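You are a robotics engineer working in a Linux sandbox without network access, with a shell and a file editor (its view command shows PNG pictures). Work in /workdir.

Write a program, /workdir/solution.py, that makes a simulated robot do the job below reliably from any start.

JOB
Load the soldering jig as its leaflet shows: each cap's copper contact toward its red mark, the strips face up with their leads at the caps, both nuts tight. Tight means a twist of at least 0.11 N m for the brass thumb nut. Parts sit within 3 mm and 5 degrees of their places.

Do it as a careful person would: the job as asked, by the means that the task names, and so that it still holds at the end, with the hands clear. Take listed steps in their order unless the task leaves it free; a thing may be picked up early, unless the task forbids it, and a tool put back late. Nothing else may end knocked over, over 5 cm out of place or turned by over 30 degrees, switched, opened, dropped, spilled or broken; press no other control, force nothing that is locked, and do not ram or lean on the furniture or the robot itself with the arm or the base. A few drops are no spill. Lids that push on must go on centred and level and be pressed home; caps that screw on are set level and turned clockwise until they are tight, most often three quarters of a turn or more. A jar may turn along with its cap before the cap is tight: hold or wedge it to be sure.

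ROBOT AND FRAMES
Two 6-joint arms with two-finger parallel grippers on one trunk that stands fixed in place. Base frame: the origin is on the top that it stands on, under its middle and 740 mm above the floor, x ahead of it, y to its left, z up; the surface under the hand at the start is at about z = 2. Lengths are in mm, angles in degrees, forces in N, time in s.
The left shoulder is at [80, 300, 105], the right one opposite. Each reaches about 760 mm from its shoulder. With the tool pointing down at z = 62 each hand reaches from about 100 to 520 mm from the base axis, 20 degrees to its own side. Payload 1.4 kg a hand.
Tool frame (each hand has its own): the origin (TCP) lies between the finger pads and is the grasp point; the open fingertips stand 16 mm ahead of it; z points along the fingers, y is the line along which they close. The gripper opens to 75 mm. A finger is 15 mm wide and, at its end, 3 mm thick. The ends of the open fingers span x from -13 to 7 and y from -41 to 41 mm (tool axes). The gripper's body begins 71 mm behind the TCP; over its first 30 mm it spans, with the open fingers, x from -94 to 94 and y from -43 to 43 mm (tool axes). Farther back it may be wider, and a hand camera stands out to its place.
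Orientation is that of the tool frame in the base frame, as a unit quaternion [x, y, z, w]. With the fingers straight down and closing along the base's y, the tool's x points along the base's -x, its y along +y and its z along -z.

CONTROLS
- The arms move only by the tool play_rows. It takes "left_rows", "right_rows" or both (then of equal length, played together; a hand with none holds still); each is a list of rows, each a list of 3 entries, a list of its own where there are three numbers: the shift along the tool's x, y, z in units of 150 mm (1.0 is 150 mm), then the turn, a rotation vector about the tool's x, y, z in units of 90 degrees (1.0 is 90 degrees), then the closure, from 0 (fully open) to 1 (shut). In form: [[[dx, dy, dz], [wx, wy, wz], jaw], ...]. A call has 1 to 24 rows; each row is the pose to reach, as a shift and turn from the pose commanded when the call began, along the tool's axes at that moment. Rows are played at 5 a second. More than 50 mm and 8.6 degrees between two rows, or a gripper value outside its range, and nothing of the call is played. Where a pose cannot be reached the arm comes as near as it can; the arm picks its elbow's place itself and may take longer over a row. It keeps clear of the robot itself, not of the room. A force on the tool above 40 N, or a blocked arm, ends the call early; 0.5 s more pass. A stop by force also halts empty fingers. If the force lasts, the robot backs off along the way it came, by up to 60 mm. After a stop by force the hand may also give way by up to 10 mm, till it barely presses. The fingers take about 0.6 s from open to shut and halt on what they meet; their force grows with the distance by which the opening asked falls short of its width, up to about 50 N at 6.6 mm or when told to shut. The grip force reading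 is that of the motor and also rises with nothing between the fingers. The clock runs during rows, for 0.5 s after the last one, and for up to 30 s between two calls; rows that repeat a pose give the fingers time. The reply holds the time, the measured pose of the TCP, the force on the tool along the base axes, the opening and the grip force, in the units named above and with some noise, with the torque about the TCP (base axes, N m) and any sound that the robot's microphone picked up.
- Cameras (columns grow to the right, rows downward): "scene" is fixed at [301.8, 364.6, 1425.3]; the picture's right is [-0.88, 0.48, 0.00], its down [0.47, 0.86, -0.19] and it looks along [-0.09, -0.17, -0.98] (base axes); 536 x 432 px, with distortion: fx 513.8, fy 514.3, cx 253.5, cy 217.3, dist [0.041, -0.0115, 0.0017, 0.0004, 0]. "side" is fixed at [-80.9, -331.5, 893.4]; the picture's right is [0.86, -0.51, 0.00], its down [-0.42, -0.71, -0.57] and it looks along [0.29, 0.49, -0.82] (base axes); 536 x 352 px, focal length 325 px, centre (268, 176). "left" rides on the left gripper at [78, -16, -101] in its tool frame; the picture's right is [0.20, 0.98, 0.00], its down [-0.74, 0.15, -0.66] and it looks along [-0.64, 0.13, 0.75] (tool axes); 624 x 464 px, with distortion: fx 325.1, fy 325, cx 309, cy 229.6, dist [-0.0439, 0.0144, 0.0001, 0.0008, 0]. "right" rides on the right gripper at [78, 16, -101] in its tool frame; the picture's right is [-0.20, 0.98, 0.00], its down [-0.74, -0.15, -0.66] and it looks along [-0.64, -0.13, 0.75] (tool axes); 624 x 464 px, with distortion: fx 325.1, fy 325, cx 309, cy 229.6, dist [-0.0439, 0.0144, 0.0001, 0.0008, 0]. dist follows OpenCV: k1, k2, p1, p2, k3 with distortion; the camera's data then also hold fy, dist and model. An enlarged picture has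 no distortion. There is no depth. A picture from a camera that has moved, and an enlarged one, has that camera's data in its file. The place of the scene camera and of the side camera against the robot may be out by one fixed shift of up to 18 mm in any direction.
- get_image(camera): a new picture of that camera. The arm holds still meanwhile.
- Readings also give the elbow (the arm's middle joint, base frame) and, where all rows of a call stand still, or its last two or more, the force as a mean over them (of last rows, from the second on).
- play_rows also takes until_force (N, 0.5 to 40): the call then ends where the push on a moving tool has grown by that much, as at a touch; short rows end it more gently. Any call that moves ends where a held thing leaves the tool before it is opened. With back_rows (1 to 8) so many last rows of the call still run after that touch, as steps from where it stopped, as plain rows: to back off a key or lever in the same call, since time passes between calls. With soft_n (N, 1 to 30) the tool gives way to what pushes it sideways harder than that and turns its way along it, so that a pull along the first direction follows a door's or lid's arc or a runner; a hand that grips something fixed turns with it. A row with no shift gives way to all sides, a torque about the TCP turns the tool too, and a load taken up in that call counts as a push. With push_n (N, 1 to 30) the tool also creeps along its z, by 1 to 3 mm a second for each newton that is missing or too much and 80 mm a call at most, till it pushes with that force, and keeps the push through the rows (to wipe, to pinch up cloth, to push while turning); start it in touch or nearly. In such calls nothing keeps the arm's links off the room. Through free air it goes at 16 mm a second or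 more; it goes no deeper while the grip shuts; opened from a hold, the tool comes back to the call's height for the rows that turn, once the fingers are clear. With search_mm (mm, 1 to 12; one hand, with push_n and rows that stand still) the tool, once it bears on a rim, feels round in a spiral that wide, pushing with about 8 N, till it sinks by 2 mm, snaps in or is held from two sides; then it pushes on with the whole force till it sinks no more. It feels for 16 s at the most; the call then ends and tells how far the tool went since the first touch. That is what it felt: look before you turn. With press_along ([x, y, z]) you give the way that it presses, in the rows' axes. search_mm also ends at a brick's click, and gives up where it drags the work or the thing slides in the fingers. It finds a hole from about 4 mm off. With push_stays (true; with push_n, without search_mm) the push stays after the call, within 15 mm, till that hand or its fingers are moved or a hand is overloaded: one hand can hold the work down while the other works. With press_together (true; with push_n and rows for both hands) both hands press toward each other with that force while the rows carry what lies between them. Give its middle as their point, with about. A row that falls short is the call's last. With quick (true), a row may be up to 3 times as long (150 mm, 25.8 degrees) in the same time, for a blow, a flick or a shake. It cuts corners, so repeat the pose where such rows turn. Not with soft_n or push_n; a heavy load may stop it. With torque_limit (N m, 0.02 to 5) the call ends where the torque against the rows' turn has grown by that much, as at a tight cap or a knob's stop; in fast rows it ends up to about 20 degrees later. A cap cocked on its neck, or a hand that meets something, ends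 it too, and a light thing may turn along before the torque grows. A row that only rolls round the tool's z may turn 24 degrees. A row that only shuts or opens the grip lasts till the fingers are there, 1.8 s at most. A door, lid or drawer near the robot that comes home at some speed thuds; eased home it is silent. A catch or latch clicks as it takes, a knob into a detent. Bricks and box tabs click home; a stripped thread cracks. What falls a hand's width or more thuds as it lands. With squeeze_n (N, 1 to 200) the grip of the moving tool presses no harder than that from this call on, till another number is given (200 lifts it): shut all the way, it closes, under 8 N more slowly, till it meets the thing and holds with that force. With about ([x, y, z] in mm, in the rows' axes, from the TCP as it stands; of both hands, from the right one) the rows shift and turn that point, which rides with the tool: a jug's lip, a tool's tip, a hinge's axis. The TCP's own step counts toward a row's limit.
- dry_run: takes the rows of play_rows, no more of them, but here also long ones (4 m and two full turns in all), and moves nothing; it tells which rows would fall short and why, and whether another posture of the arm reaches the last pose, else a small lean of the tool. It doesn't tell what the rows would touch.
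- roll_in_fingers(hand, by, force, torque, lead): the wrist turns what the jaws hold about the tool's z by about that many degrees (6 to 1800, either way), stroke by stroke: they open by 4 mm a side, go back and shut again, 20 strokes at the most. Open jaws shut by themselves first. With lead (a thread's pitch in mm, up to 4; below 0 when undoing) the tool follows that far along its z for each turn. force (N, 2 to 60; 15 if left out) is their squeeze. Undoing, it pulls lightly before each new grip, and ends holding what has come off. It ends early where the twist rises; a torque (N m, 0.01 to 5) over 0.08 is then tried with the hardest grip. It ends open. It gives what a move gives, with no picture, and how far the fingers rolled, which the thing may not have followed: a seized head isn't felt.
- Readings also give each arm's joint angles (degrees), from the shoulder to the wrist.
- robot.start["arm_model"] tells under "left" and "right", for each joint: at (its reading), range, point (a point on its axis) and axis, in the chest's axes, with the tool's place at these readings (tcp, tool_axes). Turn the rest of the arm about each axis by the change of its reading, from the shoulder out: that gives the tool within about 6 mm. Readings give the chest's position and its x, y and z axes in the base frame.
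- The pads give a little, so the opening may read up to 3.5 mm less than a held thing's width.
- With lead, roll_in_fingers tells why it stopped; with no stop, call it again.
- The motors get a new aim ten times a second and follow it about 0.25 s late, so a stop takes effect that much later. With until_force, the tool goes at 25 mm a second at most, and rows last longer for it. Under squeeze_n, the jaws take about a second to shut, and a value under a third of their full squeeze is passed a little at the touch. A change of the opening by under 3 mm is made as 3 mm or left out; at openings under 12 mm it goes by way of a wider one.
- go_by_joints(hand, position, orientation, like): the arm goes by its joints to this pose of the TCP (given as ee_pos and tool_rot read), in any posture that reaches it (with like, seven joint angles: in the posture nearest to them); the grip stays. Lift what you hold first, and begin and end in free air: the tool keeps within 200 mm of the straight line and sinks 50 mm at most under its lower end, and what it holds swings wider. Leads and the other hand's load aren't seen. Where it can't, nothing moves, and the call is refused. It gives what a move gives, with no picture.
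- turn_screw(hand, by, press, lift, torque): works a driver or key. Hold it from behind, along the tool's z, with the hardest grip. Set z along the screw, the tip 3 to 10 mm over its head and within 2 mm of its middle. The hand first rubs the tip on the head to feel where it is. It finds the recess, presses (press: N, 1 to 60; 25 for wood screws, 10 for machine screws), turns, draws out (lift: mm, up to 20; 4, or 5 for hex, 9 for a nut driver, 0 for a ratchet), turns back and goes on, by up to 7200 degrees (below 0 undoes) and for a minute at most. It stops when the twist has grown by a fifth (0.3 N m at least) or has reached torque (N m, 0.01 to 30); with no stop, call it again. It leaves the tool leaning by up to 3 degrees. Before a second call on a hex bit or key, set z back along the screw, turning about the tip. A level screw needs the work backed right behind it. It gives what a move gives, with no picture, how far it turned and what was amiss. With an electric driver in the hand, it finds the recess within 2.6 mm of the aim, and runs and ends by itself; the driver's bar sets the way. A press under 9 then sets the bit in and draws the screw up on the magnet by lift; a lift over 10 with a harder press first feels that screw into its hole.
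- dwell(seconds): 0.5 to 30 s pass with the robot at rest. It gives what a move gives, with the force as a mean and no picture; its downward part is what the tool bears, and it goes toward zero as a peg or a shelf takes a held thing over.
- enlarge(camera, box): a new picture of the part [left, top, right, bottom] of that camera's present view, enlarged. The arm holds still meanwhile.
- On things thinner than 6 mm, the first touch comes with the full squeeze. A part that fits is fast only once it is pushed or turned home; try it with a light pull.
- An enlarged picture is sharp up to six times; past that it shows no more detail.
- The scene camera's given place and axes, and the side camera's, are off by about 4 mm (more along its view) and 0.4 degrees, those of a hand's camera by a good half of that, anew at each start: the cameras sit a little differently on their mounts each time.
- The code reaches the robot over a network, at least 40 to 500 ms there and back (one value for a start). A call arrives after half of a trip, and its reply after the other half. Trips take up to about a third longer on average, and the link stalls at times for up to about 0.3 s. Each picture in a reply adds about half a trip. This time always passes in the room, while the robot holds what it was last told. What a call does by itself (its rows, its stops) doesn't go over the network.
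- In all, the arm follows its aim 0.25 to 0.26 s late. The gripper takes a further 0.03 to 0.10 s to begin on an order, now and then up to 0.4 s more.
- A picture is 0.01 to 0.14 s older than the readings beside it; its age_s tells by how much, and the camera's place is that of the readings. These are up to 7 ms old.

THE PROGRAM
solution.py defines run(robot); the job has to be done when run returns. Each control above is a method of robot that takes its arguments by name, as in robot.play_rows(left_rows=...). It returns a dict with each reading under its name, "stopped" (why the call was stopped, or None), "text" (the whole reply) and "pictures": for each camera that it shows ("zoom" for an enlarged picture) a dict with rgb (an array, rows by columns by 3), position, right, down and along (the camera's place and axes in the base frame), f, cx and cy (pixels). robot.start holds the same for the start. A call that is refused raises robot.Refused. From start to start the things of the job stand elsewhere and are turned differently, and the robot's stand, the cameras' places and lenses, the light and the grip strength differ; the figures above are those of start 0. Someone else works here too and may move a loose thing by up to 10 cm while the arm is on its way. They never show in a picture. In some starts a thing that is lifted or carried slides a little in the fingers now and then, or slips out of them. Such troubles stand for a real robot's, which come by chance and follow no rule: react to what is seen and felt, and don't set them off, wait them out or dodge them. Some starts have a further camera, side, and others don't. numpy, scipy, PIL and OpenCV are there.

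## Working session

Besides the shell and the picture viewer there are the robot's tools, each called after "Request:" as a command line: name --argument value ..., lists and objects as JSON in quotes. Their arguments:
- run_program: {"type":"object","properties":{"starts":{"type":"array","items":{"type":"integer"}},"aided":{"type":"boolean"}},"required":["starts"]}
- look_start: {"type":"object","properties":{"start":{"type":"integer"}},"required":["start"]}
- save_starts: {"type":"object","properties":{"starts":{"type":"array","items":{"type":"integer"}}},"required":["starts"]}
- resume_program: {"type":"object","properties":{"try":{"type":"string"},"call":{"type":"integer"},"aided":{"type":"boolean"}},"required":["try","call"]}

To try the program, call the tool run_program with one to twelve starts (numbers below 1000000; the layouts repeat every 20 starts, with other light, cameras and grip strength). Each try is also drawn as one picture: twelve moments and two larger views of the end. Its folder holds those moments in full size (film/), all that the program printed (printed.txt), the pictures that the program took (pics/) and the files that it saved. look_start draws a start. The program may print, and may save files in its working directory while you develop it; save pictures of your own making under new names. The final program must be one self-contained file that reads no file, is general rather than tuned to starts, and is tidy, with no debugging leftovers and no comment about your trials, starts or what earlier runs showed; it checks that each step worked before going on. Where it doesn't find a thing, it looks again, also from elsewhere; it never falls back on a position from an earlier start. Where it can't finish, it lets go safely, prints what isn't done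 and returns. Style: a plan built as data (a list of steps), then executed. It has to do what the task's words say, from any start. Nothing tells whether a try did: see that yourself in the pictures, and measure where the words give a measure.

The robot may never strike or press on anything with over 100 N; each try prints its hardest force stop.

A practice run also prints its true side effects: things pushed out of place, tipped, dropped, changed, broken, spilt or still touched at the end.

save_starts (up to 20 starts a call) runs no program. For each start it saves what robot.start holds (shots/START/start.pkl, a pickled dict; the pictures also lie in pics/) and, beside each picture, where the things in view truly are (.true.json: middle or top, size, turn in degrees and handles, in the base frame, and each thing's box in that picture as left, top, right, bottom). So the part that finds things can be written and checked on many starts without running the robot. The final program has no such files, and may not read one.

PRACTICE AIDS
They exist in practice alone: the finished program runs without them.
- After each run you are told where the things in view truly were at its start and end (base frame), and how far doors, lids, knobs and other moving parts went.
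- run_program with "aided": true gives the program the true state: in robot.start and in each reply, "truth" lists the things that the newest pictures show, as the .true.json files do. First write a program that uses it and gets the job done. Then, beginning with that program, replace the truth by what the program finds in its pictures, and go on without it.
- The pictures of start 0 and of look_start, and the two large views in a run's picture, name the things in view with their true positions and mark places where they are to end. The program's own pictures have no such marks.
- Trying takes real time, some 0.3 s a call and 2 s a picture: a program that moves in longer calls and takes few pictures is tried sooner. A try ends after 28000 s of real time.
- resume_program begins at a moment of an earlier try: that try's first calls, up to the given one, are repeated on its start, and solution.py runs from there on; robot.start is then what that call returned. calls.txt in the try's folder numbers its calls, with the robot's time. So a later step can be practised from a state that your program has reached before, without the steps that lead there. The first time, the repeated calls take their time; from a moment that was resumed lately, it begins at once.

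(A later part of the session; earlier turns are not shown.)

```bash
cd /workdir && cat src/3_vision.py
```

```text
# ------------------------------------------------------------------------------ vision

NEAR, FAR = (10, 6, 4, 2), (24, 18, 13, 9, 6, 4, 2)     # pixels to look for an edge, round by round


def colour_evidence(log, colour):
    """From 0 where the colour surely is not to 1 where it is; shade counts less than hue."""
    change = log - LOG_COLOURS[colour].astype(np.float32)
    light = change.mean(-1)
    return np.exp(-(((change - light[..., None]) ** 2).sum(-1) / .25 ** 2 + (light / .45) ** 2) / 2)


class Picture:
    """An image with its camera's pose; `hidden` marks the pixels that the gripper covers."""

    def __init__(self, data):
        self.rgb = np.asarray(data["rgb"])
        self.pose = np.eye(4)
        axes = np.column_stack([data["right"], data["down"], data["along"]])
        self.pose[:3, :3] = Rotation.from_matrix(axes).as_matrix()
        self.pose[:3, 3] = data["position"]
        self.focal = np.array([data["f"], data.get("fy", data["f"])])
        self.middle = np.array([data["cx"], data["cy"]])
        self.dist = data.get("dist", np.zeros(5))
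        self.size = np.array(self.rgb.shape[1::-1])
        self.hidden = np.zeros(self.rgb.shape[:2], np.uint8)
        self.log = np.log(cv2.GaussianBlur(self.rgb.astype(np.float32), (0, 0), .6) + 12)
        coarse = self.log[::4, ::4]
        red, green, blue = coarse.transpose(2, 0, 1)
        mat = coarse[(green > red + .12) & (green > blue + .03)]
        self.cast = np.float32(np.median(mat, 0) - LOG_COLOURS["mat"] if len(mat) > 100 else 0)

    @property
    def eye(self):
        return self.pose[:3, 3]

    def depth(self, points):
        return (points - self.eye) @ self.pose[:3, 2]

    def project(self, points):
        d = (points - self.eye) @ self.pose[:3, :3]
        x, y = (d[..., i] / np.maximum(d[..., 2], 1e-3) for i in (0, 1))
        k1, k2, p1, p2, k3 = self.dist
        r = np.minimum(x * x + y * y, 2.5)
        g = 1 + r * (k1 + r * (k2 + r * k3))
        return self.middle + self.focal * np.stack(
            [x * g + 2 * p1 * x * y + p2 * (r + 2 * x * x),
             y * g + p1 * (r + 2 * y * y) + 2 * p2 * x * y], -1)

    def shows(self, points):
        uv = self.project(points)
        inside = ((uv > 3) & (uv < self.size - 4)).all(-1) & (self.depth(points) > 20)
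        u, v = uv[inside].astype(int).T
        inside[inside] = self.hidden[v, u] == 0
        return inside

    def cover(self, cloud):
        """Hide what lies behind these balls (x, y, z, radius)."""
        radii = (cloud[:, 3] + 8) * self.focal[0] / self.depth(cloud[:, :3])
        for (u, v), radius in zip(self.project(cloud[:, :3]), radii):
            cv2.circle(self.hidden, (int(u), int(v)), int(radius), 1, -1)

    def box_around(self, points):
        """A box to enlarge, in the picture's own proportions, that holds these points."""
        uv = self.project(np.asarray(points, float))
        half = self.size / 2 * np.clip((np.ptp(uv, axis=0) / self.size).max(), 1 / 6, 1)
        middle = np.clip((uv.min(0) + uv.max(0)) / 2, half, self.size - half)
        return [int(v) for v in (*(middle - half), *(middle + half))]

    def sample(self, image, uv):
        uv = uv.astype(np.float32)
        return cv2.remap(image, uv[..., 0], uv[..., 1], cv2.INTER_LINEAR,
                         borderMode=cv2.BORDER_REPLICATE)

    def colours(self, points):
        """Logarithms of the colours at these points, freed of the picture's cast."""
        return self.sample(self.log, self.project(points)[None])[0] - self.cast


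def ray_hits(solid, eye, rays):
    """How far along each ray the solid is met (infinity for a miss)."""
    def slab(i, low, high):
        step = np.where(abs(rays[:, i]) < 1e-9, 1e-9, rays[:, i])
        a, b = (low - eye[i]) / step, (high - eye[i]) / step
        return np.minimum(a, b), np.maximum(a, b)

    def tube(x, y, radius):
        e = eye[:2] - (x, y)
        a, b = (rays[:, :2] ** 2).sum(1) + 1e-12, rays[:, :2] @ e
        root = np.sqrt(np.maximum(b * b - a * (e @ e - radius ** 2), 0))
        return (-b - root) / a, (-b + root) / a

    spans = [slab(2, *solid.z)]
    if solid.radius:
        spans.append(tube(*solid.centre, solid.radius))
    else:
        spans += [slab(i, *span(solid.half[i], solid.centre[i])) for i in (0, 1)]
    near, far = np.max([s[0] for s in spans], 0), np.min([s[1] for s in spans], 0)
    for hole in solid.holes:
        a, b = tube(*hole)
        near = np.where((a < near) & (near < b), b, near)
    return np.where((near < far) & (near > 0), near, np.inf)


def first_hits(bodies, eye, rays):
    """Index and distance of the first solid on each ray; the last index is the ground."""
    reach = [ray_hits(solid, apply(inv(T), eye), rays @ T[:3, :3])
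             for solids, T in bodies for solid in solids] + [np.full(len(rays), 1e6)]
    return np.argmin(reach, 0), np.min(reach, 0)


def levels(bodies, points, side=1):
    """Heights at which the upright lines through the points meet bodies, from above or below."""
    eye = np.array([*points[:, :2].mean(0), side * 1e5])
    return (1 - first_hits(bodies, eye, points * (1, 1, 0) - eye)[1]) * eye[2]


def outline(solid, eye, step):
    """Points on the solid's outline as seen from the eye, with their outward normals."""
    points, normals = [], []
    if not solid.radius:
        for n in np.array([(1, 0), (0, 1), (-1, 0), (0, -1)]):
            along = n[::-1] * solid.half
            t = np.linspace(-1, 1, max(2, int(2 * norm(along) / step)) + 2)[1:-1, None]
            points.append(solid.centre + n * solid.half + t * along)
            normals.append(np.tile(n, (len(t), 1)))
    rims = [(*solid.centre, solid.radius, 1)] if solid.radius else []
    for x, y, radius, sign in rims + [(*hole, -1) for hole in solid.holes]:
        a = np.linspace(0, 2 * np.pi, max(10, int(6.3 * radius / step)), endpoint=False)
        ring = np.column_stack([np.cos(a), np.sin(a)])
        points.append((x, y) + radius * ring)
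        normals.append(sign * ring)
    points, normals = np.vstack(points), np.vstack(normals)
    facing = ((eye[:2] - points) * normals).sum(1) > 0
    levels = np.where(facing == (eye[2] > solid.z[0]), *solid.z)
    return np.c_[points, levels], np.c_[normals, np.zeros(len(points))]


@dataclass
class Edges:
    """Edge points of a model in one picture and the changes of colour expected across them."""
    points: np.ndarray      # in the model's frame
    uv: np.ndarray
    normals: np.ndarray     # in the picture, pointing outward
    changes: np.ndarray     # one alternative for each of the looks


def visible_edges(picture, solids, T, others=(), pixels=4):
    eye = apply(inv(T), picture.eye)
    step = pixels * norm(eye) / picture.focal[0]
    parts = [(i, *outline(s, eye, step)) for i, s in enumerate(solids) if s.sharp]
    owner = np.concatenate([np.full(len(p), i) for i, p, _ in parts])
    points, normals = (np.vstack([part[k] for part in parts]) for k in (1, 2))
    shown = picture.shows(apply(T, points))
    owner, points, normals = owner[shown], points[shown], normals[shown]

    world, rays = apply(T, points), apply(T, points) - picture.eye
    tangents = np.cross((0, 0, 1), normals) @ T[:3, :3].T
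    outward = unit(np.cross(rays, tangents))
    outward *= np.sign((outward * (normals @ T[:3, :3].T)).sum(1))[:, None]
    uv, depth = picture.project(world), picture.depth(world)
    across = unit(picture.project(world + .1 * tangents) - uv)[:, ::-1] * (1, -1)
    across *= np.sign((across * (picture.project(world + .1 * outward) - uv)).sum(1))[:, None]

    bodies = [(solids, T), *others]
    aside = outward * (1.5 * depth / picture.focal[0])[:, None]
    index, reach = first_hits(bodies, picture.eye, np.vstack([rays - aside, rays + aside]))
    inner, outer = np.split(index, 2)
    names = [s.colour for body, _ in bodies for s in body]
    tints = np.array([[look[name] for name in names + ["ground"]] for look in LOOKS])
    changes = (tints[:, outer] - tints[:, inner]).transpose(1, 0, 2)
    good = ((inner == owner) & (norm(changes[:, 0], axis=1) > .1)
            & (np.split(reach, 2)[1] > 1 - 4 / depth))
    return Edges(points[good], uv[good], across[good], unit(changes[good]))


def match_edges(picture, edges, reach):
    """Offset in pixels from each edge point to the edge in the image, and whether one is there."""
    steps = np.arange(-reach - 2, reach + 2.1, .5)
    line = edges.uv[:, None] + steps[:, None] * edges.normals[:, None]
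    beside = (edges.normals[:, ::-1] * (1, -1))[:, None]
    profile = sum(picture.sample(picture.log, line + k * beside) for k in (-1.5, 0, 1.5)) / 3
    change = profile[:, 6:] - profile[:, :-6]
    strength = np.einsum("nsc,nkc->nsk", change, edges.changes).max(2)
    peak = strength > .55 * (norm(change, axis=2) + .03)
    peak[:, [0, -1]] = False
    peak[:, 1:-1] &= (strength[:, 1:-1] >= strength[:, :-2]) & (strength[:, 1:-1] > strength[:, 2:])
    score = peak * np.minimum(strength, .35 + .3 * strength) * np.exp(-.6 * (steps[3:-3] / reach) ** 2)
    rows, best = np.arange(len(score)), score.argmax(1).clip(1, score.shape[1] - 2)
    found = (score[rows, best] > 0) & (strength[rows, best] > .12)

    window = np.exp(profile[rows[:, None], best[:, None] + np.arange(-1, 8)])
    rise = window[:, -1] - window[:, 0]
    share = ((window - window[:, :1]) * rise[:, None]).sum((1, 2)) / ((rise ** 2).sum(1) + 1e-6)
    return steps[best + 3] + np.clip(2.25 - share / 2, -1, 1), found


@dataclass
class Fit:
    pose: np.ndarray
    matched: int = 0        # edge points that were found, and those that were not
    missed: int = 1

    @property
    def share(self):
        return self.matched / (self.matched + self.missed)

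    def score(self):
        return self.matched - self.missed

    def good(self, share=.5, count=25):
        return self.share >= share and self.matched >= count


def fit_edges(pictures, edges_of, start, guess, pivot, spread, reaches):
    """The pose near `guess` that lays a model's edges on those in the pictures.

    It is tied to `start` by `spread`, the likely shifts and turns in the axes of `pivot`.
    """
    spread, carried = np.asarray(spread, float), inv(pivot) @ start
    change = inv(pivot) @ guess @ inv(carried)
    x = np.r_[change[:3, 3], turn_of(change)]

    def moved(x):
        return pivot @ pose(x[:3], x[3:]) @ carried

    for reach in reaches:
        pairs, expected = [], 0
        for picture in pictures:
            edges = edges_of(picture, moved(x))
            if len(edges.uv):
                offset, found = match_edges(picture, edges, reach)
                target = edges.uv + offset[:, None] * edges.normals
                pairs.append((picture, edges.points[found], target[found], edges.normals[found]))
                expected += len(found)
        if not pairs:
            return Fit(start)

        def misses(x):
            return np.concatenate([((p.project(apply(moved(x), X)) - target) * n).sum(1)
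                                   for p, X, target, n in pairs])

        for i in range(4):
            r = misses(x)
            J = np.column_stack([(misses(x + 1e-3 * e) - r) / 1e-3 for e in np.eye(6)])
            w = 1 / (1 + (r / max(.5, reach / (3 + 1.5 * i))) ** 2) ** 2
            x = x - np.linalg.solve(J.T @ (J * w[:, None]) + np.diag(spread ** -2),
                                    J.T @ (w * r) + x / spread ** 2)
    scale = np.concatenate([p.focal[0] / p.depth(apply(start, X)) for p, X, _, _ in pairs])
    matched = int((abs(misses(x)) < np.maximum(1.2, .35 * scale)).sum())
    return Fit(moved(x), matched, expected - matched)


def slide_edges(picture, edges_of, poses, reach):
    """The best of the given poses, and the same shifted by up to `reach` px to fit the picture."""
    smooth = cv2.GaussianBlur(picture.log, (0, 0), 1.3)
    stride = 1 if reach < 16 else 2
    slopes = np.dstack([cv2.copyMakeBorder(cv2.Sobel(smooth, -1, *d) / 8, *[reach] * 4, 0)
                        for d in ((1, 0), (0, 1))])
    best, choice = -np.inf, (poses[0], poses[0])
    for T in poses:
        edges = edges_of(picture, T)
        if not len(edges.uv):
            continue
        weights = np.einsum("nd,nkc->ndck", edges.normals, edges.changes).reshape(-1, 6, 2)
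        votes = sum(
            (slopes[v:v + 2 * reach + 1:stride, u:u + 2 * reach + 1:stride] @ w).max(2).clip(-.02, .06)
            for (u, v), w in zip(edges.uv.round().astype(int), weights.astype(np.float32)))
        if votes.max() > best:
            shift = np.array(np.unravel_index(votes.argmax(), votes.shape))[::-1] * stride - reach
            depth = picture.depth(apply(T, edges.points)).mean()
            best, choice = votes.max(), (T, pose(picture.pose[:3, :2] @ (shift * depth / picture.focal)) @ T)
    return choice


def locate(pictures, solids, start, spread, others=(), search=0, turns=(0,), pivot=None,
           reaches=(5, 3, 2)):
    """Fit a model, first looking `search` mm and the given turns around `start`."""
    def edges_of(picture, T, pixels=4):
        return visible_edges(picture, solids, T, others, pixels)

    first_start = start  #DBG
    guess, pivot = start, start if pivot is None else pivot
    if search:
        first = pictures[0]
        reach = int(search * first.focal[0] / norm(first.eye - start[:3, 3])) + 2
        start, guess = slide_edges(first, lambda p, T: edges_of(p, T, 7),
                                   [pivot @ flat(yaw=a) @ inv(pivot) @ start for a in turns], reach)
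    fit = fit_edges(pictures, edges_of, start, guess, pivot, spread, reaches)
    dev_fit(pictures, edges_of, fit, solids, dict(start=first_start, spread=spread, others=others, search=search, turns=turns, pivot=pivot, reaches=reaches))  #DBG
    return fit


def best_lane(pictures, solids, fit, spread, others, pivot=None):
    """A row of holes also fits one hole off, so try the neighbouring places too."""
    fits = [locate(pictures, solids, fit.pose @ flat(y=y), spread, others, pivot=pivot, reaches=NEAR)
            for y in (-LANE_PITCH, 0, LANE_PITCH)]
    return max([fit, *(other for other in fits if other.matched > fit.matched / 2)], key=Fit.score)


class TopView:
    """Pictures laid onto a level plane, with the mat's colour as the reference for the rest."""

    def __init__(self, pictures, frame, corners, height, cell):
        self.frame, self.cell, self.corner = frame, cell, np.array(corners)[:, 0]
        x, y = np.meshgrid(*(np.arange(*ends, cell) for ends in corners))
        points = apply(frame, np.dstack([x, y, np.full(x.shape, height)]))
        self.log = np.zeros((*x.shape, 3), np.float32)
        self.known = np.zeros(x.shape, bool)
        for picture in pictures:
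            shown = picture.shows(points) & ~self.known
            self.log[shown] = (picture.sample(picture.log, picture.project(points)) - picture.cast)[shown]
            self.known |= shown

    def evidence(self, colour):
        return colour_evidence(self.log, colour) * self.known

    def find(self, solids, colours, turns, count):
        """The best (score, pose) where the model's colours show inside and not around it."""
        radius = int((max(norm(np.abs(s.centre) + s.half) + s.radius for s in solids) + 10) / self.cell)
        axis = self.cell * np.arange(-radius, radius + 1)
        index, _ = first_hits([(solids, np.eye(4))], 1e5 * UP, grid(axis, axis, [-1e5]))
        names = np.array([s.colour for s in solids] + [""])[index].reshape(len(axis), -1).T
        ring = cv2.getStructuringElement(cv2.MORPH_ELLIPSE, (2 * round(7 / self.cell) + 1,) * 2)
        layers = []
        for colour in colours:
            inside = (names == colour).astype(np.float32)
            around = cv2.dilate(inside, ring) - inside
            layers.append((self.evidence(colour), inside / inside.sum() - around / around.sum()))
        best, yaws = np.full(self.known.shape, -1.), np.zeros(self.known.shape)
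        for yaw in turns:
            turn = cv2.getRotationMatrix2D((radius, radius), -float(yaw), 1)
            score = np.mean([cv2.filter2D(image, -1, cv2.warpAffine(mask, turn, mask.shape), borderType=0)
                             for image, mask in layers], 0)
            yaws[score > best] = yaw
            best = np.maximum(best, score)
        found = []
        for _ in range(count):
            row, col = np.unravel_index(best.argmax(), best.shape)
            place = flat(*self.corner + self.cell * np.array([col, row]), 0, yaws[row, col])
            found.append((best[row, col], self.frame @ place))
            size = footprint(solids) / self.cell + 4
            body = cv2.boxPoints(((float(col), float(row)), size, yaws[row, col]))
            cv2.fillConvexPoly(best, body.round().astype(np.int32), -1)
        return found
```

```bash
cd /workdir && cat src/4_arm.py
```

```text
# -------------------------------------------------------------------------------- arms
# A hand's frame is the tool frame moved to the fingertips. Joints are counted as azimuth,
# shoulder, elbow, wrist pitch, wrist yaw and roll.

SIDES = dict(left=1, right=-1)
JOINT_LOW = np.array([-148, -88, 25, -88, -88, -118])
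JOINT_HIGH = np.array([148, 118, 175, 88, 88, 118])
JOINT_FRICTION = np.array([.07, .22, .12, .45, .45, .45])    # how far a joint trails its aim
JOINT_STIFFNESS = np.array([250, 400, 350, 15, 15, 10])       # N m a radian
SHAKE = np.outer((3, -3, 2.4, -2.4, 1.8, -1.8, 1.2, -1.2, .6, 0), JOINT_FRICTION * (1, 1, -1, -1, 1, 1))
FLEX = .08      # mm a newton that the fingertips give upward without the readings showing it
TIP_AHEAD, FULL_OPENING = 16, 75
LINKS = (((0, 1, 0), (20, 0, 0)), ((0, 1, 0), (0, 0, 264)), ((0, 1, 0), (245, 0, 60)),
         ((0, 0, 1), (74, 0, 0)), ((1, 0, 0), (0, 0, 0)))
WRIST_TO_HAND = pose((166.3 + TIP_AHEAD, 0, -44), (0, 90, 0))

# Cross-sections (z, x range, y range) of a finger, from its pad, and of the parts behind it.
FINGER = ((.4, (-5.8, 5.6), (0, 2.8)), (-11.5, (-16.5, 5.6), (0, 5)), (-25, (-27, 6), (0, 7.6)),
          (-66, (-45, 10), (0, 23)), (-87, (-45, 12), (0, 26)))
PALM = ((-84, (-96, 12), span(72)), (-125, (-96, 12), span(72)))
WRIST = ((-125, (-96, 12), span(45)), (-190, (-110, 10), span(45)))
FINGER_OUTLINE = np.array([(5.3, 7.2, -24.5), (5.5, 2.6, .3), (4.7, 0, 0), (-5.6, 0, 0), (-16, 0, -11.5)])


def shoulder(side):
    return np.array([60., 300 * SIDES[side], 105])


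def link_frames(side, joints):
    frames = [flat(*shoulder(side), joints[0])]
    for (axis, offset), angle in zip(LINKS, joints[1:] - (0, 90, 0, 0, 0)):
        frames.append(frames[-1] @ pose(offset, np.multiply(axis, angle)))
    return frames + [frames[-1] @ WRIST_TO_HAND]


def joints_for(side, hand):
    """Inverse kinematics; out of reach, the elbow comes out straighter than its limit."""
    wrist = hand @ inv(WRIST_TO_HAND)
    centre, along = wrist[:3, 3] - shoulder(side), wrist[:3, 0]
    azimuth = math.atan2(centre[1], centre[0])
    ahead, aside, up = along @ flat(yaw=math.degrees(azimuth))[:3, :3]
    slope = math.atan2(ahead, up) % (2 * math.pi)
    r, h = norm(centre[:2]) - 20 - 74 * math.sin(slope), centre[2] - 74 * math.cos(slope)
    upper, fore = 264, math.hypot(245, 60)
    bend = math.acos(np.clip((r * r + h * h - upper ** 2 - fore ** 2) / (2 * upper * fore), -1, 1))
    lift = math.atan2(r, h) - math.atan2(fore * math.sin(bend), upper + fore * math.cos(bend))
    elbow = bend + math.atan2(60, 245)
    joints = np.degrees([azimuth, lift, elbow, slope - lift - elbow, math.asin(np.clip(aside, -1, 1)), 0])
    unrolled = link_frames(side, joints)[-1]
    joints[5] = yaw_of(inv(unrolled) @ hand)
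    return joints


def spring(side, joints, force):
    """How far the joints must be aimed beyond their place for the fingertips to push so."""
    frames = link_frames(side, joints)
    axes = [(0, 0, 1), *(axis for axis, _ in LINKS)]
    torques = [T[:3, :3] @ axis @ np.cross((frames[-1] - T)[:3, 3], force) for T, axis in zip(frames, axes)]
    return np.degrees(torques / JOINT_STIFFNESS / 1000)


def joint_margin(joints):
    return min((joints - JOINT_LOW).min(), (JOINT_HIGH - joints).min())


def section_corners(sections):
    return np.array([[(x, y, z) for x, y in itertools.product(xs, ys)] for z, xs, ys in sections], float)


def gripper_corners(opening):
    """For either finger and for the palm, the corners of each cross-section."""
    finger = section_corners(FINGER) + (0, opening / 2, 0)
    return [finger, finger * (1, -1, 1), section_corners(PALM)]


def finger_edges(picture, T):
    """The silhouettes of the fully open fingertips."""
    parts = []
    for sign in (1, -1):
        corners = (FINGER_OUTLINE + (0, FULL_OPENING / 2, 0)) * (1, sign, 1)
        middle = picture.project(apply(T, corners.mean(0)))
        for a, b, count in zip(corners, corners[1:], (14, 3, 8, 8)):
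            points = np.linspace(a, b, count + 2)[1:-1]
            uv = picture.project(apply(T, points))
            across = unit(uv[-1] - uv[0])[::-1] * (1, -1)
            parts.append((points, uv, np.tile(across * np.sign(across @ (uv[0] - middle)), (count, 1))))
    points, uv, normals = (np.vstack(column) for column in zip(*parts))
    changes = unit(np.array([LOG_COLOURS[c] - LOG_COLOURS["black"] for c in ("mat", "table")]))
    return Edges(points, uv, normals, np.tile(changes, (len(uv), 1, 1)))


class Calibration:
    """Where a hand truly is for given joint readings, learnt from its sightings of the jig."""
    # base shift and tilt, joint offsets, joint sag under gravity, hand shift and turn
    SPREAD = np.array([12, 12, 6, .3, .3, *[2] * 6, .5, 1, 3, 3, 4, 4, 4, .4, .4, .4])
    NOISE = np.array([.7, .7, .7, .17, .17, .17])

    def __init__(self, side):
        self.side, self.values, self.sightings = side, np.zeros(len(self.SPREAD)), []
        self.local = np.eye(4)      # what the latest sighting left unexplained

    def terms(self, joints, values):
        upper, fore, hand = np.radians(np.cumsum(joints[1:4]))
        yaw = math.radians(joints[4])
        wrist_load = .22 * math.sin(hand) * math.cos(yaw)
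        elbow_load = wrist_load + .55 * math.sin(fore - .2)
        loads = (elbow_load + .8 * math.sin(upper), elbow_load, wrist_load,
                 -.12 * math.cos(hand) * math.sin(yaw))
        base = pose(shoulder(self.side) + values[:3], (*values[3:5], 0)) @ pose(-shoulder(self.side))
        return base, values[5:11] + (0, *values[11:15] * loads, 0), pose(values[15:18], values[18:])

    def predicted(self, joints, values):
        base, offsets, tool = self.terms(joints, values)
        return base @ link_frames(self.side, joints + offsets)[-1] @ tool

    def hand(self, joints):
        return self.predicted(joints, self.values) @ self.local

    def joints(self, hand):
        base, _, tool = self.terms(np.zeros(6), self.values)
        joints = true = joints_for(self.side, inv(base) @ hand @ inv(tool @ self.local))
        for _ in range(2):
            joints = true - self.terms(joints, self.values)[1]
        return joints

    def misses(self, values):
        changes = [inv(seen) @ self.predicted(joints, values) for joints, seen in self.sightings]
        return np.array([np.r_[T[:3, 3], turn_of(T)] / self.NOISE for T in changes])

    def learn(self, joints, hand):
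        """Take in a sighting from a new posture, and drop any that the others contradict."""
        fresh = all(abs(other - joints).max() > 12 for other, _ in self.sightings)
        if fresh:
            self.sightings.append((joints, hand))
        while fresh:
            self.values = least_squares(
                lambda values: np.r_[self.misses(values).ravel(), values / self.SPREAD],
                self.values, x_scale=self.SPREAD, max_nfev=8, loss="soft_l1", f_scale=2).x
            errors = norm(self.misses(self.values), axis=1)
            note("      learnt", errors, level=2)  #DBG
            fresh = len(errors) > 3 and errors.max() > 9
            if fresh:
                del self.sightings[errors.argmax()]
        self.local = inv(self.predicted(joints, self.values)) @ hand


class Arm:
    """One arm, moved and read in the world frame."""

    def __init__(self, robot, side):
        self.robot, self.side, self.calibration = robot, side, Calibration(side)
        self.jaw, self.idle, self.bias = 0., 0., np.zeros(6)
        self.read(robot.start)
        self.forget_aim()
        self.mount = self.given_mount = inv(self.reading) @ Picture(robot.start["pictures"][side]).pose

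    @property
    def hand(self):
        return self.calibration.hand(self.joints)

    @property
    def unloaded_hand(self):
        """Where the fingertips are while they bear on something, the arm's give allowed for."""
        return raised(self.hand, FLEX * max(0, self.force[2] - self.idle))

    def read(self, reply):
        tool = pose(reply[f"{self.side}_ee_pos"])
        tool[:3, :3] = Rotation.from_quat(reply[f"{self.side}_tool_rot"]).as_matrix()
        self.reading = tool @ flat(z=TIP_AHEAD)
        self.joints = joints_for(self.side, self.reading)
        self.width = reply[f"{self.side}_gripper_width"]
        self.force = np.array(reply.get(f"{self.side}_mean force", reply[f"{self.side}_contact_force"]))
        self.torque = np.array(reply[f"{self.side}_wrist_torque"])
        self.reply = reply

    def forget_aim(self):
        """After a stop of either arm, rows count from about where the hand is."""
        self.aim, self.aim_known = self.reading, False
        self.target, self.trail = self.joints, np.zeros(6)

    def restore_aim(self):
        """In free air: state the aim outright, so that rows count from a known pose."""
        if not self.aim_known:
            joints = np.clip(self.joints, JOINT_LOW + 1, JOINT_HIGH - 1)
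            self.aim = link_frames(self.side, joints)[-1]
            tool = self.aim @ flat(z=-TIP_AHEAD)
            self.read(self.robot.go_by_joints(
                hand=self.side, position=tool[:3, 3].tolist(), like=self.reply[f"{self.side}_joint angles"],
                orientation=Rotation.from_matrix(tool[:3, :3]).as_quat().tolist()))
            self.aim_known = True

    def set_out(self):
        """Before a long move: drop what held only at the last place."""
        self.calibration.local, self.bias = np.eye(4), np.zeros(6)
        self.restore_aim()

    def play(self, aims, **options):
        """Send poses, as the robot reckons them, as rows."""
        back = flat(z=-TIP_AHEAD)
        for first in range(0, len(aims), 24):
            batch = aims[first:first + 24]
            changes = [inv(self.aim @ back) @ T @ back for T in batch]
            rows = [[(T[:3, 3] / 150).tolist(), (turn_of(T) / 90).tolist(), self.jaw] for T in changes]
            self.read(self.robot.play_rows(**{f"{self.side}_rows": rows}, **options))
            self.aim = batch[-1]
            dev_trace(self, options)  #DBG
            if self.reply["stopped"] or any("out of reach" in key for key in self.reply):
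                note("   STOPPED", self.side, self.reply["stopped"], [k for k in self.reply if "reach" in k])  #DBG
                self.forget_aim()
                raise Stopped(f"the {self.side} arm stopped: {self.reply['stopped'] or 'out of reach'}")

    def follow(self, route, step=35, rest=2, shake=False, **options):
        """Go through joint readings, leading each joint by its friction.

        A shake at the end, which dies away, leaves each joint free of its friction.
        """
        if min(map(joint_margin, route)) < -.5:
            raise Trouble(f"a pose is out of the {self.side} arm's reach")
        aims, command = [], joints_for(self.side, self.aim)
        for joints in route:
            self.trail = np.clip(self.trail + 5 * (joints - self.target), -JOINT_FRICTION, JOINT_FRICTION)
            goal = np.clip(joints + self.bias + self.trail, JOINT_LOW + .3, JOINT_HIGH - .3)
            aims += self.rows_between(command, goal, step)
            self.target, command = joints, goal
        if shake:
            self.trail = np.zeros(6)
            aims += [link_frames(self.side, self.target + self.bias + swing)[-1] for swing in SHAKE]
        self.play(aims + aims[-1:] * rest, **options)

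    def rows_between(self, start, goal, step):
        for count in itertools.count(1):
            aims = [link_frames(self.side, q)[-1] for q in np.linspace(start, goal, count + 1)]
            if all(norm((inv(A) @ B)[:3, 3]) < step and norm(turn_of(inv(A) @ B)) < 7.5
                   for A, B in zip(aims, aims[1:])):
                return aims[1:]

    def line(self, hand, step=8, **options):
        """Move the fingertips straight to a pose."""
        start = self.hand
        change = inv(start) @ hand
        count = int(max(norm(change[:3, 3]) / step, norm(turn_of(change)) / 5)) + 1
        shares = np.linspace(0, 1, count + 1)[1:]
        poses = [start @ pose(change[:3, 3] * t, turn_of(change) * t) for t in shares]
        self.follow([self.calibration.joints(T) for T in poses], **options)

    def within_reach(self, hand):
        """The pose, drawn toward the shoulder as far as the arm's reach demands."""
        inward = unit((shoulder(self.side) - hand[:3, 3]) * (1, 1, 0))
        poses = (pose(way * inward) @ hand for way in range(0, 120, 3))
        return next((T for T in poses if joint_margin(self.calibration.joints(T)) > 1), hand)

    def lift(self, height, step=6):
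        self.line(self.within_reach(raised(self.hand, height)), step)

    def press(self, steps, **options):
        """In touch with something: go through (pose, force) pairs."""
        route = [self.calibration.joints(T) for T, _ in steps]
        self.follow([q + spring(self.side, q, force) for q, (_, force) in zip(route, steps)], **options)

    def settle(self, hand, within=1., reach=0, tries=5):
        """Move to a pose until the fingertips, and points `reach` mm from them, are that near."""
        for _ in range(tries):
            self.line(hand, rest=1, shake=True)
            self.bias = np.clip(self.bias + .3 * (self.target - self.joints), -.5, .5)
            change = inv(hand) @ self.hand
            note("      settle", self.hand[:3, 3] - hand[:3, 3], turn_of(change), level=2)  #DBG
            if norm(change[:3, 3]) + reach * math.radians(norm(turn_of(change))) < within:
                break

    def touch_down(self, depth, step=1.2, force=5):
        """Lower the hand until it bears on something; its pose at first touch, or None."""
        start, self.idle = self.calibration.hand(self.target), np.clip(self.force[2], -1, 2)
        for drop in np.arange(step, depth + step, step):
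            self.follow([self.calibration.joints(raised(start, -drop))], rest=3)
            note("      down", drop, self.hand[2, 3] - start[2, 3] + drop, self.force, level=2)  #DBG
            if self.force[2] - self.idle > force:
                return self.unloaded_hand
        return None

    def set_opening(self, width, squeeze=200):
        self.jaw = float(np.clip(1 - width / FULL_OPENING, 0, 1))
        self.play([self.aim] * (2 if width else 5), squeeze_n=squeeze)

    def adopt(self, data):
        """A picture from this hand's camera, placed in the world and with the gripper masked."""
        picture = Picture(data)
        self.joints = joints_for(self.side, picture.pose @ inv(self.given_mount))
        picture.pose = self.mount
        for corners in gripper_corners(self.width):
            for near, far in zip(corners, corners[1:]):
                hull = cv2.convexHull(picture.project(np.vstack([near, far])).round().astype(np.int32))
                cv2.fillConvexPoly(picture.hidden, hull, 1)
        picture.hidden = cv2.dilate(picture.hidden, np.ones((7, 7), np.uint8))
        picture.pose = self.hand @ self.mount
        return picture

    def look(self):
        return self.adopt(self.robot.get_image(camera=self.side)["pictures"][self.side])

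    def look_closer(self, picture, points):
        box = picture.box_around(points)
        return self.adopt(self.robot.enlarge(camera=self.side, box=box)["pictures"]["zoom"])

    def find_fingertips(self):
        """Correct the camera's place on the hand by where it sees the open fingers."""
        wide = self.look()
        hand = self.hand
        close = self.look_closer(wide, apply(hand, [(0, -56, -25), (0, 56, -25), (0, 0, 8)]))
        wide.pose = close.pose = hand @ self.mount
        fit = Fit(slide_edges(wide, finger_edges, [hand], 16)[1])
        for picture in (wide, close):
            fit = fit_edges([picture], finger_edges, hand, fit.pose, hand, (3, 3, 3, .01, .01, .01), (5, 3))
        note("fingertips", self.side, (inv(hand) @ fit.pose)[:3, 3], fit.share)  #DBG
        if fit.good(.6):
            self.mount = inv(fit.pose) @ close.pose
        return fit.good(.6)
```

```bash
cd /workdir && cat src/5_parts.py
```

```text
# ------------------------------------------------------------------------------- parts

@dataclass(eq=False)
class Grip:
    hand: np.ndarray        # in the part's frame
    width: float
    opening: float
    cost: float
    seats: bool = True      # whether the part can be seated when held like this


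def grips(tip, yaws, width, opening, pitches=(0, -15, 15, -30, 30), leans=(0,), cost=0, steepest=30):
    """Grips at one spot of a part; those that lean or pitch too steeply only move it aside."""
    found = []
    for lean, pitch, yaw in itertools.product(leans, pitches, yaws):
        rise = np.abs(np.sin(np.radians((pitch, lean)))) @ (4, .4 * opening)
        awkward = abs(pitch) / 10 + max(pitch - 10, 0) / 8 + abs(lean) / 3
        found.append(Grip(hand_pose(tip + rise * UP, yaw, pitch, lean), width, opening, cost + awkward,
                          not lean and abs(pitch) <= steepest))
    return found


@dataclass(eq=False)
class Kind:
    name: str
    solids: list
    colour: str             # what it mostly shows from above, and how clearly at the least
    clear: float
    turns: range            # the yaws that differ in outline
    alike: tuple            # the yaws that make no difference at all
    seats: list             # in the jig's frame, in the order of loading
    entry: float            # how far above its seat it begins to engage
    grips: list
    squeeze: float
    spots: list             # where it may be put down for a new grip
    play: tuple             # how far from their places its corners may be seen, along x and y
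    tip: float = 0          # how far it is tipped to enter a recess; 0 if it goes onto pins
    match: float = .55      # the share of its edges that must be found
    roll: np.ndarray = None     # if it lies the wrong way up: how it is put down, and what it then is
    becomes: "Kind" = None

    @property
    def family(self):
        return self.becomes.family if self.becomes else self

    @property
    def height(self):
        return max(s.z[1] for s in self.solids if s.sharp)

    @property
    def reach(self):
        return footprint(self.solids).max() / 2

    def corners(self, margin=0):
        x, y = footprint(self.solids) / 2 + margin
        return grid(span(x), span(y), (0, self.height))

    def lies_level(self, T):
        return np.ptp(apply(T, self.corners()[::2])[:, 2]) < 2.5

    def underside(self):
        """Points all over what the part shows from below."""
        points = grid(*(np.linspace(*span(size / 2 - .5), int(size / 2)) for size in footprint(self.solids)), [0])
        points[:, :2] += self.solids[0].centre
        points[:, 2] = levels([(self.solids, np.eye(4))], points, -1)
        return points[points[:, 2] < self.height]

    def overlap(self, A, B):
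        """Whether two such parts would lie on one another."""
        width = footprint(self.solids).min()
        end = np.r_[footprint(self.solids) - width, 0] / 2
        a, b = (apply(T, np.linspace(-end, end, 30))[:, :2] for T in (A, B))
        return norm(a[:, None] - b, axis=2).min() < width + 3


CAP_PLAY = 3.5      # degrees that a cap may seem turned in its pocket
CAP_TURNING_GRIPS = grips((0, 0, 9), (0, 180), 26, 36)
BOARD_SPOTS = [(112, y, BOARD_TOP) for y in (-130, -78, -26, 26, 78, 130)]
MAT_SPOTS = [(x, y, MAT_TOP) for x in (20, 100, 180) for y in (-195, 195)]
ANY_TILT = dict(pitches=(0, -15, 15, -30, 30, 45), leans=(0, -9, 9))

CAPS = Kind(
    "cap", CAP, "blue", clear=.15, turns=range(0, 360, 10), alike=(0,),
    seats=[flat(0, y, BOARD_TOP) for y in LANES[::-1]], entry=2.4, play=(1.6, 1.6), tip=8, squeeze=30,
    grips=(grips((0, 0, 6.2), (90, -90), 12.6, 24, **ANY_TILT)
           + grips((0, 0, 6.2), (0, 180), 26, 37, cost=.5, **ANY_TILT)),
    spots=[flat(*spot, yaw) for spot in BOARD_SPOTS[2:] for yaw in range(0, 360, 45)])
PLATES = Kind(
    "keeper plate", PLATE, "steel", clear=.38, turns=range(0, 360, 4), alike=(0,),
    seats=[flat(z=17.5)], entry=PIN_TOP - 17.5, play=(2.3, 2.3), squeeze=45,
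    grips=(grips((-29.2, 0, 6), (0, 180), 59.2, 73, steepest=15)
           + grips((-29.2, 0, 6), (90, -90), 10, 24, cost=2, steepest=-1, **ANY_TILT)),
    spots=[flat(x, 215, MAT_TOP, yaw) for x in (105, 45) for yaw in (90, -90)])
STRIPS = Kind(
    "strip", STRIP, "white", clear=.55, turns=range(0, 180, 3), alike=(0,),
    seats=[flat(105, y, RAIL_TOP) for y in LANES], entry=2, play=(1.7, 1.3), tip=14, squeeze=22,
    grips=[grip for x, cost in ((-18, 0), (8, 1), (-32, 1))
           for grip in grips((x, 0, -3.5), (0, 180), 10.4, 21, (0, -15, 15, 30), cost=cost)],
    spots=[flat(105, y, 27) for y in (-78, -26)])
BARS = Kind(
    "pressure bar", BAR, "yellow", clear=.15, turns=range(0, 180, 2), alike=(0, 180),
    seats=[flat(STUD_X, 0, 26.6)], entry=STUD_TOP - 26.6, play=(2.5, 2.5), squeeze=45,
    grips=([grip for z, opening, cost in ((4, 24, 0), (6, 19, 1.5), (8, 17.5, 3))
            for grip in grips((0, 0, z), (90,), 14, opening, cost=cost)]
           + [grip for y in (-70, 70, -100, 100)
              for grip in grips((0, y, 3), (90,), 14, 24, leans=(0, -9, 9), cost=abs(y) / 18, steepest=-1)]),
    spots=[flat(105, -195, MAT_TOP, 90), flat(-80, -60, MAT_TOP), flat(112, 0, 27.3)])
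NUTS = Kind(
    "nut", NUT, "brass", clear=.4, turns=range(1), alike=tuple(range(0, 360, 20)),
    seats=[flat(STUD_X, y, THREAD_TOP) for y in (STUD_Y, -STUD_Y)], entry=STUD_TOP - THREAD_TOP,
    play=(2, 2), squeeze=25,
    grips=(grips((0, 0, 3), (0,), 25.4, 38, steepest=0, **ANY_TILT)
           + grips((0, 0, 6), (0,), 25.4, 36, (-15, 30, 45), cost=1.5, steepest=0)),
    spots=[flat(*spot) for spot in BOARD_SPOTS + MAT_SPOTS])
KINDS = (CAPS, PLATES, STRIPS, BARS, NUTS)


def rolling_grips(tip):
    return grips(tip, (180,), 25.4, 38, (-36,), steepest=45) + grips(tip, (0,), 25.4, 38, (42,), steepest=45)


def rolled(before, after):
    """Most of a quarter turn about a point that lies at these heights; the part falls the rest."""
    return pose(after * UP, (0, 80, 0)) @ flat(z=-before)


# A nut that has fallen may lie on its rim or upside down. One or two rolls set it right.
OPEN_SPOTS = MAT_SPOTS + [(170, -300, MAT_TOP), *itertools.product((20, 100, 180), (290, 360), [MAT_TOP])]
NUTS_ON_RIM = replace(
    NUTS, name="nut on its rim", solids=NUT_ON_RIM, clear=.3, match=.45, turns=range(0, 180, 10),
    alike=(0,), squeeze=45, roll=rolled(12.7, 9.5), becomes=NUTS,
    grips=(rolling_grips((3, 0, 5.5))
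           + grips((0, 0, 5), (0, 180), 25.4, 38, steepest=-1, **ANY_TILT)
           + grips((0, 0, 5), (90, -90), 12, 30, cost=2, steepest=-1, **ANY_TILT)),
    spots=[flat(*spot, yaw) for spot in OPEN_SPOTS for yaw in range(0, 360, 30)])
UPTURNED_NUTS = replace(
    NUTS, name="upturned nut", solids=UPTURNED_NUT, squeeze=45, roll=rolled(4.5, 13.3), becomes=NUTS_ON_RIM,
    grips=rolling_grips((3, 0, 2)) + grips((0, 0, 2), (0,), 25.4, 38, steepest=-1, **ANY_TILT),
    spots=[flat(*spot) for spot in OPEN_SPOTS])


@dataclass(eq=False)
class Part:
    kind: Kind
    pose: np.ndarray
    seat: int = None        # which seat it is in, if any


# What tells a part's ends apart (copper contact, solder pads, collar): the points where it
# shows, the solids that may hide it, and a vote from the colours seen there.
MARKS = {
    CAPS: (grid((-13.5, -10.5), (-4.5, -1.5, 1.5, 4.5), [4.25]), CAP[2:3],
           lambda red, green, blue: np.mean(red > blue - .1) - .4),
    STRIPS: (grid(np.arange(-73, -62, .7), np.arange(-3.5, 3.6, .7), [2]), [],
             lambda red, green, blue: min(np.ptp(np.percentile(green, (5, 80))), .4) - .2),
    NUTS_ON_RIM: (grid((6, 7, 8), (-2, 0, 2), [18.3]), NUT_ON_RIM,
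                  lambda red, green, blue: np.mean(red > green + .05) - .4)}


def faces_backward(pictures, kind, T):
    """Whether a part's mark shows at the other end than T says."""
    (points, hiding, vote), votes = MARKS[kind], 0
    for picture, sign in itertools.product(pictures, (1, -1)):
        world = apply(T, points * (sign, sign, 1))
        seen = picture.shows(world) & (first_hits([(hiding, T)], picture.eye, world - picture.eye)[1] > 1)
        if seen.mean() > .45:
            votes += sign * vote(*picture.colours(world[seen]).T)
    note("      votes", kind.name, votes, level=2 if kind is NUTS_ON_RIM else 3)  #DBG
    return votes < -.1


def collar_shows(picture, T):
    """Whether a flat nut has much more light and shade round its hole than farther out."""
    def contrast(radii):
        points = [(r * math.cos(a), r * math.sin(a), 13) for r in radii for a in np.arange(0, 6.2, .26)]
        return np.ptp(np.percentile(picture.colours(apply(T, points))[:, 0], (5, 95)))

    note("      collar", contrast((4.6, 5.3, 6, 6.7)), contrast((8.5, 9.5)), level=2)  #DBG
    return contrast((4.6, 5.3, 6, 6.7)) > 2 * contrast((8.5, 9.5)) + .1


def measure(pictures, part, spread, others, search=0, turns=(0,), pivot=None):
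    """Fit a part, turning it end for end where its marks say so."""
    kind = part.kind
    if kind is NUTS_ON_RIM:
        fit = locate(pictures, WHEEL, part.pose @ WHEEL_ON_RIM, spread, others, search, turns, part.pose)
        return replace(fit, pose=fit.pose @ inv(WHEEL_ON_RIM))
    solids = HELD_NUT if kind is NUTS and pivot is not None else kind.solids
    fit = locate(pictures, solids, part.pose, spread, others, search, turns, pivot)
    if kind in (CAPS, STRIPS) and pivot is None and faces_backward(pictures, kind, fit.pose):
        fit = locate(pictures, kind.solids, fit.pose @ flat(yaw=180), spread, others)
    return fit


class Bench:
    """What is known of the work place. The jig, as first seen, fixes the world frame."""
    AREA = ((-130, 480), (-520, 520))       # where parts may lie, in the jig's frame

    def __init__(self, robot):
        self.robot, self.parts = robot, []
        self.jig = self.rack = self.leaflet = self.overview = None
        self.camera_error = np.eye(4)

    def bodies(self, *without):
        rack = [] if self.rack is None else [(RACK, self.rack)]
        return [(JIG, self.jig), *rack, *((p.kind.solids, p.pose) for p in self.parts if p not in without)]

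    def room(self, *without):
        """All that the arms must keep clear of, with a wider berth for parts in their seats."""
        seated = [p for p in self.parts if p.seat is not None and p not in without]
        return Room([*self.bodies(*without, *seated), (LEAFLET, self.leaflet), (NEIGHBOURS, self.jig),
                     (ROBOT, np.eye(4)), *(([s.padded(3) for s in p.kind.solids], p.pose) for p in seated)])

    def landmarks(self):
        """The jig's model with the strips that lie in its slots, and the other bodies."""
        strips = self.seated(STRIPS)
        solids = [s.shifted(STRIPS.seats[p.seat][:3, 3]) for p in strips for s in STRIP]
        return JIG + solids, self.bodies(*strips)[1:]

    def loose(self, kind):
        return [p for p in self.parts if kind in (p.kind, p.kind.family) and p.seat is None]

    def seated(self, kind):
        return [p for p in self.parts if p.kind is kind and p.seat is not None]

    def on_jig(self, kinds):
        """The parts of these kinds that lie above the jig's board, in the order of loading."""
        return [p for kind in kinds for p in self.parts if p.kind is kind and p.pose[2, 3] > BOARD_TOP + 1]

    def free_seats(self, kind):
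        return sorted(set(range(len(kind.seats))) - {p.seat for p in self.seated(kind)})

    def heights(self, points, without=None):
        return np.maximum(MAT_TOP, levels(self.bodies(without), points))

    def is_free(self, kind, T, without=None):
        """Whether nothing stands higher than a resting spot where the part would cover it."""
        x, y = footprint(kind.solids) / 2 + 4
        points = grid(*(np.linspace(-half, half, int(half / 2) + 2) for half in (x, y)), [0])
        if kind.solids[0].radius:
            points = points[norm(points, axis=1) <= x]
        return self.heights(apply(T, points), without).max() < T[2, 3] + .5

    def settled(self, kind, T):
        """The pose into which a part tips when it is laid level on what is under its place in T."""
        middle, half = kind.underside.mean(0), (footprint(kind.solids) / 2 + 20).astype(int)
        frame = flat(*apply(T, middle)[:2], 0, yaw_of(T))
        ground = self.heights(apply(frame, grid(*(range(-n, n) for n in half), [0]))).reshape(2 * half)
        tilt, steps = np.zeros(3), grid(range(-3, 4), range(-3, 4), [0]) * (*50 / half[::-1], 0)
        for scale in (*[1] * 11, .3, .1):
            tilts = tilt + scale * steps
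            points = (kind.underside - middle) @ Rotation.from_rotvec(-tilts, degrees=True).as_matrix()
            x, y = (points[..., :2] + half + .5).astype(int).transpose(2, 0, 1)
            heights = (ground[x, y] - points[..., 2]).max(1)
            tilt, height = tilts[heights.argmin()], heights.min()
        return frame @ pose(height * UP, tilt) @ pose(-middle)

    def scene(self, points=None):
        """A picture from the scene camera, enlarged around the points if there are any."""
        if points is None:
            picture = self.overview = Picture(self.robot.get_image(camera="scene")["pictures"]["scene"])
        else:
            box = self.overview.box_around(points)
            picture = Picture(self.robot.enlarge(camera="scene", box=box)["pictures"]["zoom"])
        picture.pose = self.camera_error @ picture.pose
        return picture

    def find_jig(self):
        spread = (20, 20, 20, .4, .4, 4)
        view = TopView([self.scene()], np.eye(4), ((50, 750), (-500, 700)), BOARD_TOP, 4)
        for _, guess in view.find(JIG, ("wood", "rail"), range(-45, 46, 3), 2):
            fit = locate([self.overview], JIG, guess, spread, search=10)
            close = self.scene(apply(fit.pose, [(x, y, 0) for x in (-50, 210) for y in span(170)]))
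            fit = locate([close], JIG, fit.pose, spread)
            if fit.good():
                self.jig = flat(*fit.pose[:2, 3], 0, yaw_of(fit.pose))
                self.camera_error = self.jig @ inv(fit.pose)
                self.overview.pose = self.camera_error @ self.overview.pose
                note("jig", fit.pose[:3, 3], turn_of(fit.pose), fit.share)  #DBG
                return
        raise Trouble("the jig was not found")

    def find_leaflet(self):
        """The stand whose white front has the clearest lower and side borders."""
        def face(up, y):
            return up * LEAFLET_RIDGE / LEAFLET_HEIGHT, y, MAT_TOP + up

        half, picture = LEAFLET_WIDTH / 2, self.overview
        borders = [(face(up, s * (half - 5)), face(up, s * (half + 6)))
                   for up in range(20, 220, 14) for s in (1, -1)]
        borders += [(face(6, y), (-6, y, MAT_TOP)) for y in range(-195, 200, 26)]
        places = grid(range(200, 400, 3), range(-200, 200, 4), [0])
        paper, best = colour_evidence(picture.log - picture.cast, "paper"), -np.inf
        for yaw in range(-10, 11, 2):
            points = apply(self.jig, places[:, None] + apply(flat(yaw=yaw), np.reshape(borders, (-1, 3))))
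            seen = picture.sample(paper, picture.project(points))
            score = (seen[:, ::2] - seen[:, 1::2]).mean(1)
            if score.max() > best:
                best, self.leaflet = score.max(), self.jig @ flat(*places[score.argmax()], yaw)
        note("leaflet", (inv(self.jig) @ self.leaflet)[:2, 3], yaw_of(self.leaflet), float(best))  #DBG

    def survey(self, kinds):
        """Find the loose parts of these kinds afresh with the scene camera."""
        (x0, x1), (y0, y1) = self.AREA
        xs, ys = np.linspace(x0, x1, 3), np.linspace(y0, y1, 5)
        tiles = [self.scene(apply(self.jig, [(x, y, 10) for x in xs[i:i + 2] for y in ys[j:j + 2]]))
                 for i in range(2) for j in range(4)]
        upset = [p for p in self.parts if p.kind.becomes]       # their way up is known, but hard to see
        self.parts = [p for p in self.parts if p.seat is not None or p.kind.family not in kinds]
        for part in upset:
            self.parts += self.confirmed(part.kind, levelled(part.pose), self.scene)
        for kind in kinds:
            self.spot(kind, tiles, self.scene)

    def sight_seated(self, part):
        """Measure from above a part that was put into its seat."""
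        kind, others, spread = part.kind, self.bodies(part), (3, 3, .3, .3, .3, 4)
        picture = self.scene(apply(part.pose, kind.corners(60)))
        jig = locate([picture], JIG, self.jig, (.5, .5, .01, .01, .01, .1), self.bodies()[1:])
        picture.pose = self.jig @ inv(jig.pose) @ picture.pose
        fit = measure([picture], part, spread, others)
        if not fit.good(.6):
            turns = range(-40, 41, 8) if kind is CAPS else (-4, 0, 4)
            fit = max(fit, measure([picture], part, spread, others, 5, turns), key=Fit.score)
        note("  inspected", kind.name, part.seat, (inv(part.pose) @ fit.pose)[:3, 3], yaw_of(inv(part.pose) @ fit.pose), fit.share)  #DBG
        return fit

    def in_seat(self, part):
        kind, fit = part.kind, self.sight_seated(part)
        off, points = inv(part.pose) @ fit.pose, kind.corners() * (not kind.solids[0].radius)
        return (fit.good(.45) and (abs(apply(off, points) - points)[:, :2] < kind.play).all()
                and (kind is not CAPS or abs(yaw_of(off)) < CAP_PLAY))

    def inspect(self, kinds):
        """Forget the parts of these kinds that were seated but are not seen in their seats."""
        self.parts = [p for p in self.parts if p.seat is None or p.kind not in kinds or self.in_seat(p)]

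    def missing(self, kind):
        return len(kind.seats) - sum(p.kind.family is kind.family for p in self.parts)

    def confirmed(self, kind, T, closer):
        """The loose part that a closer look shows near T, as a list of one or none."""
        level = RACK_TOP if kind is STRIPS and self.rack is None else self.support(kind, T)
        part, search = Part(kind, flat(*T[:2, 3], level, yaw_of(T))), 25 if kind is BARS else 9
        turns = kind.turns if kind is CAPS else (-12, 0, 12) if kind is NUTS_ON_RIM else (0,)
        picture = closer(apply(part.pose, kind.corners(search + 6)))
        fit = measure([picture], part, (8, 8, 1.5, .3, .3, 10), self.bodies(), search, turns)
        note("  spotted", kind.name, fit.share, fit.matched, (inv(self.jig) @ fit.pose)[:3, 3], yaw_of(fit.pose), dev_truth(kind.family, fit.pose))  #DBG
        if not fit.good(kind.match):
            return []
        if kind is NUTS and collar_shows(picture, fit.pose):
            kind = UPTURNED_NUTS
        backward = kind is NUTS_ON_RIM and faces_backward([picture], kind, fit.pose)
        return [Part(kind, levelled(fit.pose) @ flat(yaw=180 * backward))]

    def spot(self, kind, pictures, closer):
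        """Add the parts of a kind that show in the pictures and are not yet known."""
        level, eye = RACK_TOP if kind is STRIPS else MAT_TOP, pictures[0].eye
        top = next(s.z[1] for s in kind.solids if s.colour == kind.colour)
        view = TopView(pictures, self.jig, self.AREA, level + top, 3 if kind.reach > 100 else 2)
        turns = (0,) if kind is CAPS else kind.turns
        for score, T in view.find(kind.solids, (kind.colour,), turns, len(kind.seats) + 4):
            known = any(p.kind.family is kind.family and norm((p.pose - T)[:2, 3]) < 12 for p in self.parts)
            drawn = first_hits([(LEAFLET_CORE, self.leaflet)], eye, (T[:3, 3] - eye)[None])[1] < 1
            if known or drawn or score < kind.clear or not self.missing(kind):
                continue
            seats = [Part(kind.family, self.jig @ kind.seats[i], i) for i in self.free_seats(kind.family)]
            part = next((p for p in seats if norm((p.pose - T)[:2, 3]) < 20 and self.in_seat(p)), None)
            self.parts += [part] if part else self.confirmed(kind, T, closer)
        if kind is NUTS and self.missing(kind):
            self.spot(NUTS_ON_RIM, pictures, closer)
        if self.rack is None and self.loose(STRIPS):
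            middle = np.median([p.pose[:2, 3] for p in self.loose(STRIPS)], 0)
            self.rack = flat(*middle, 0, np.median([yaw_of(p.pose) for p in self.loose(STRIPS)]))
```

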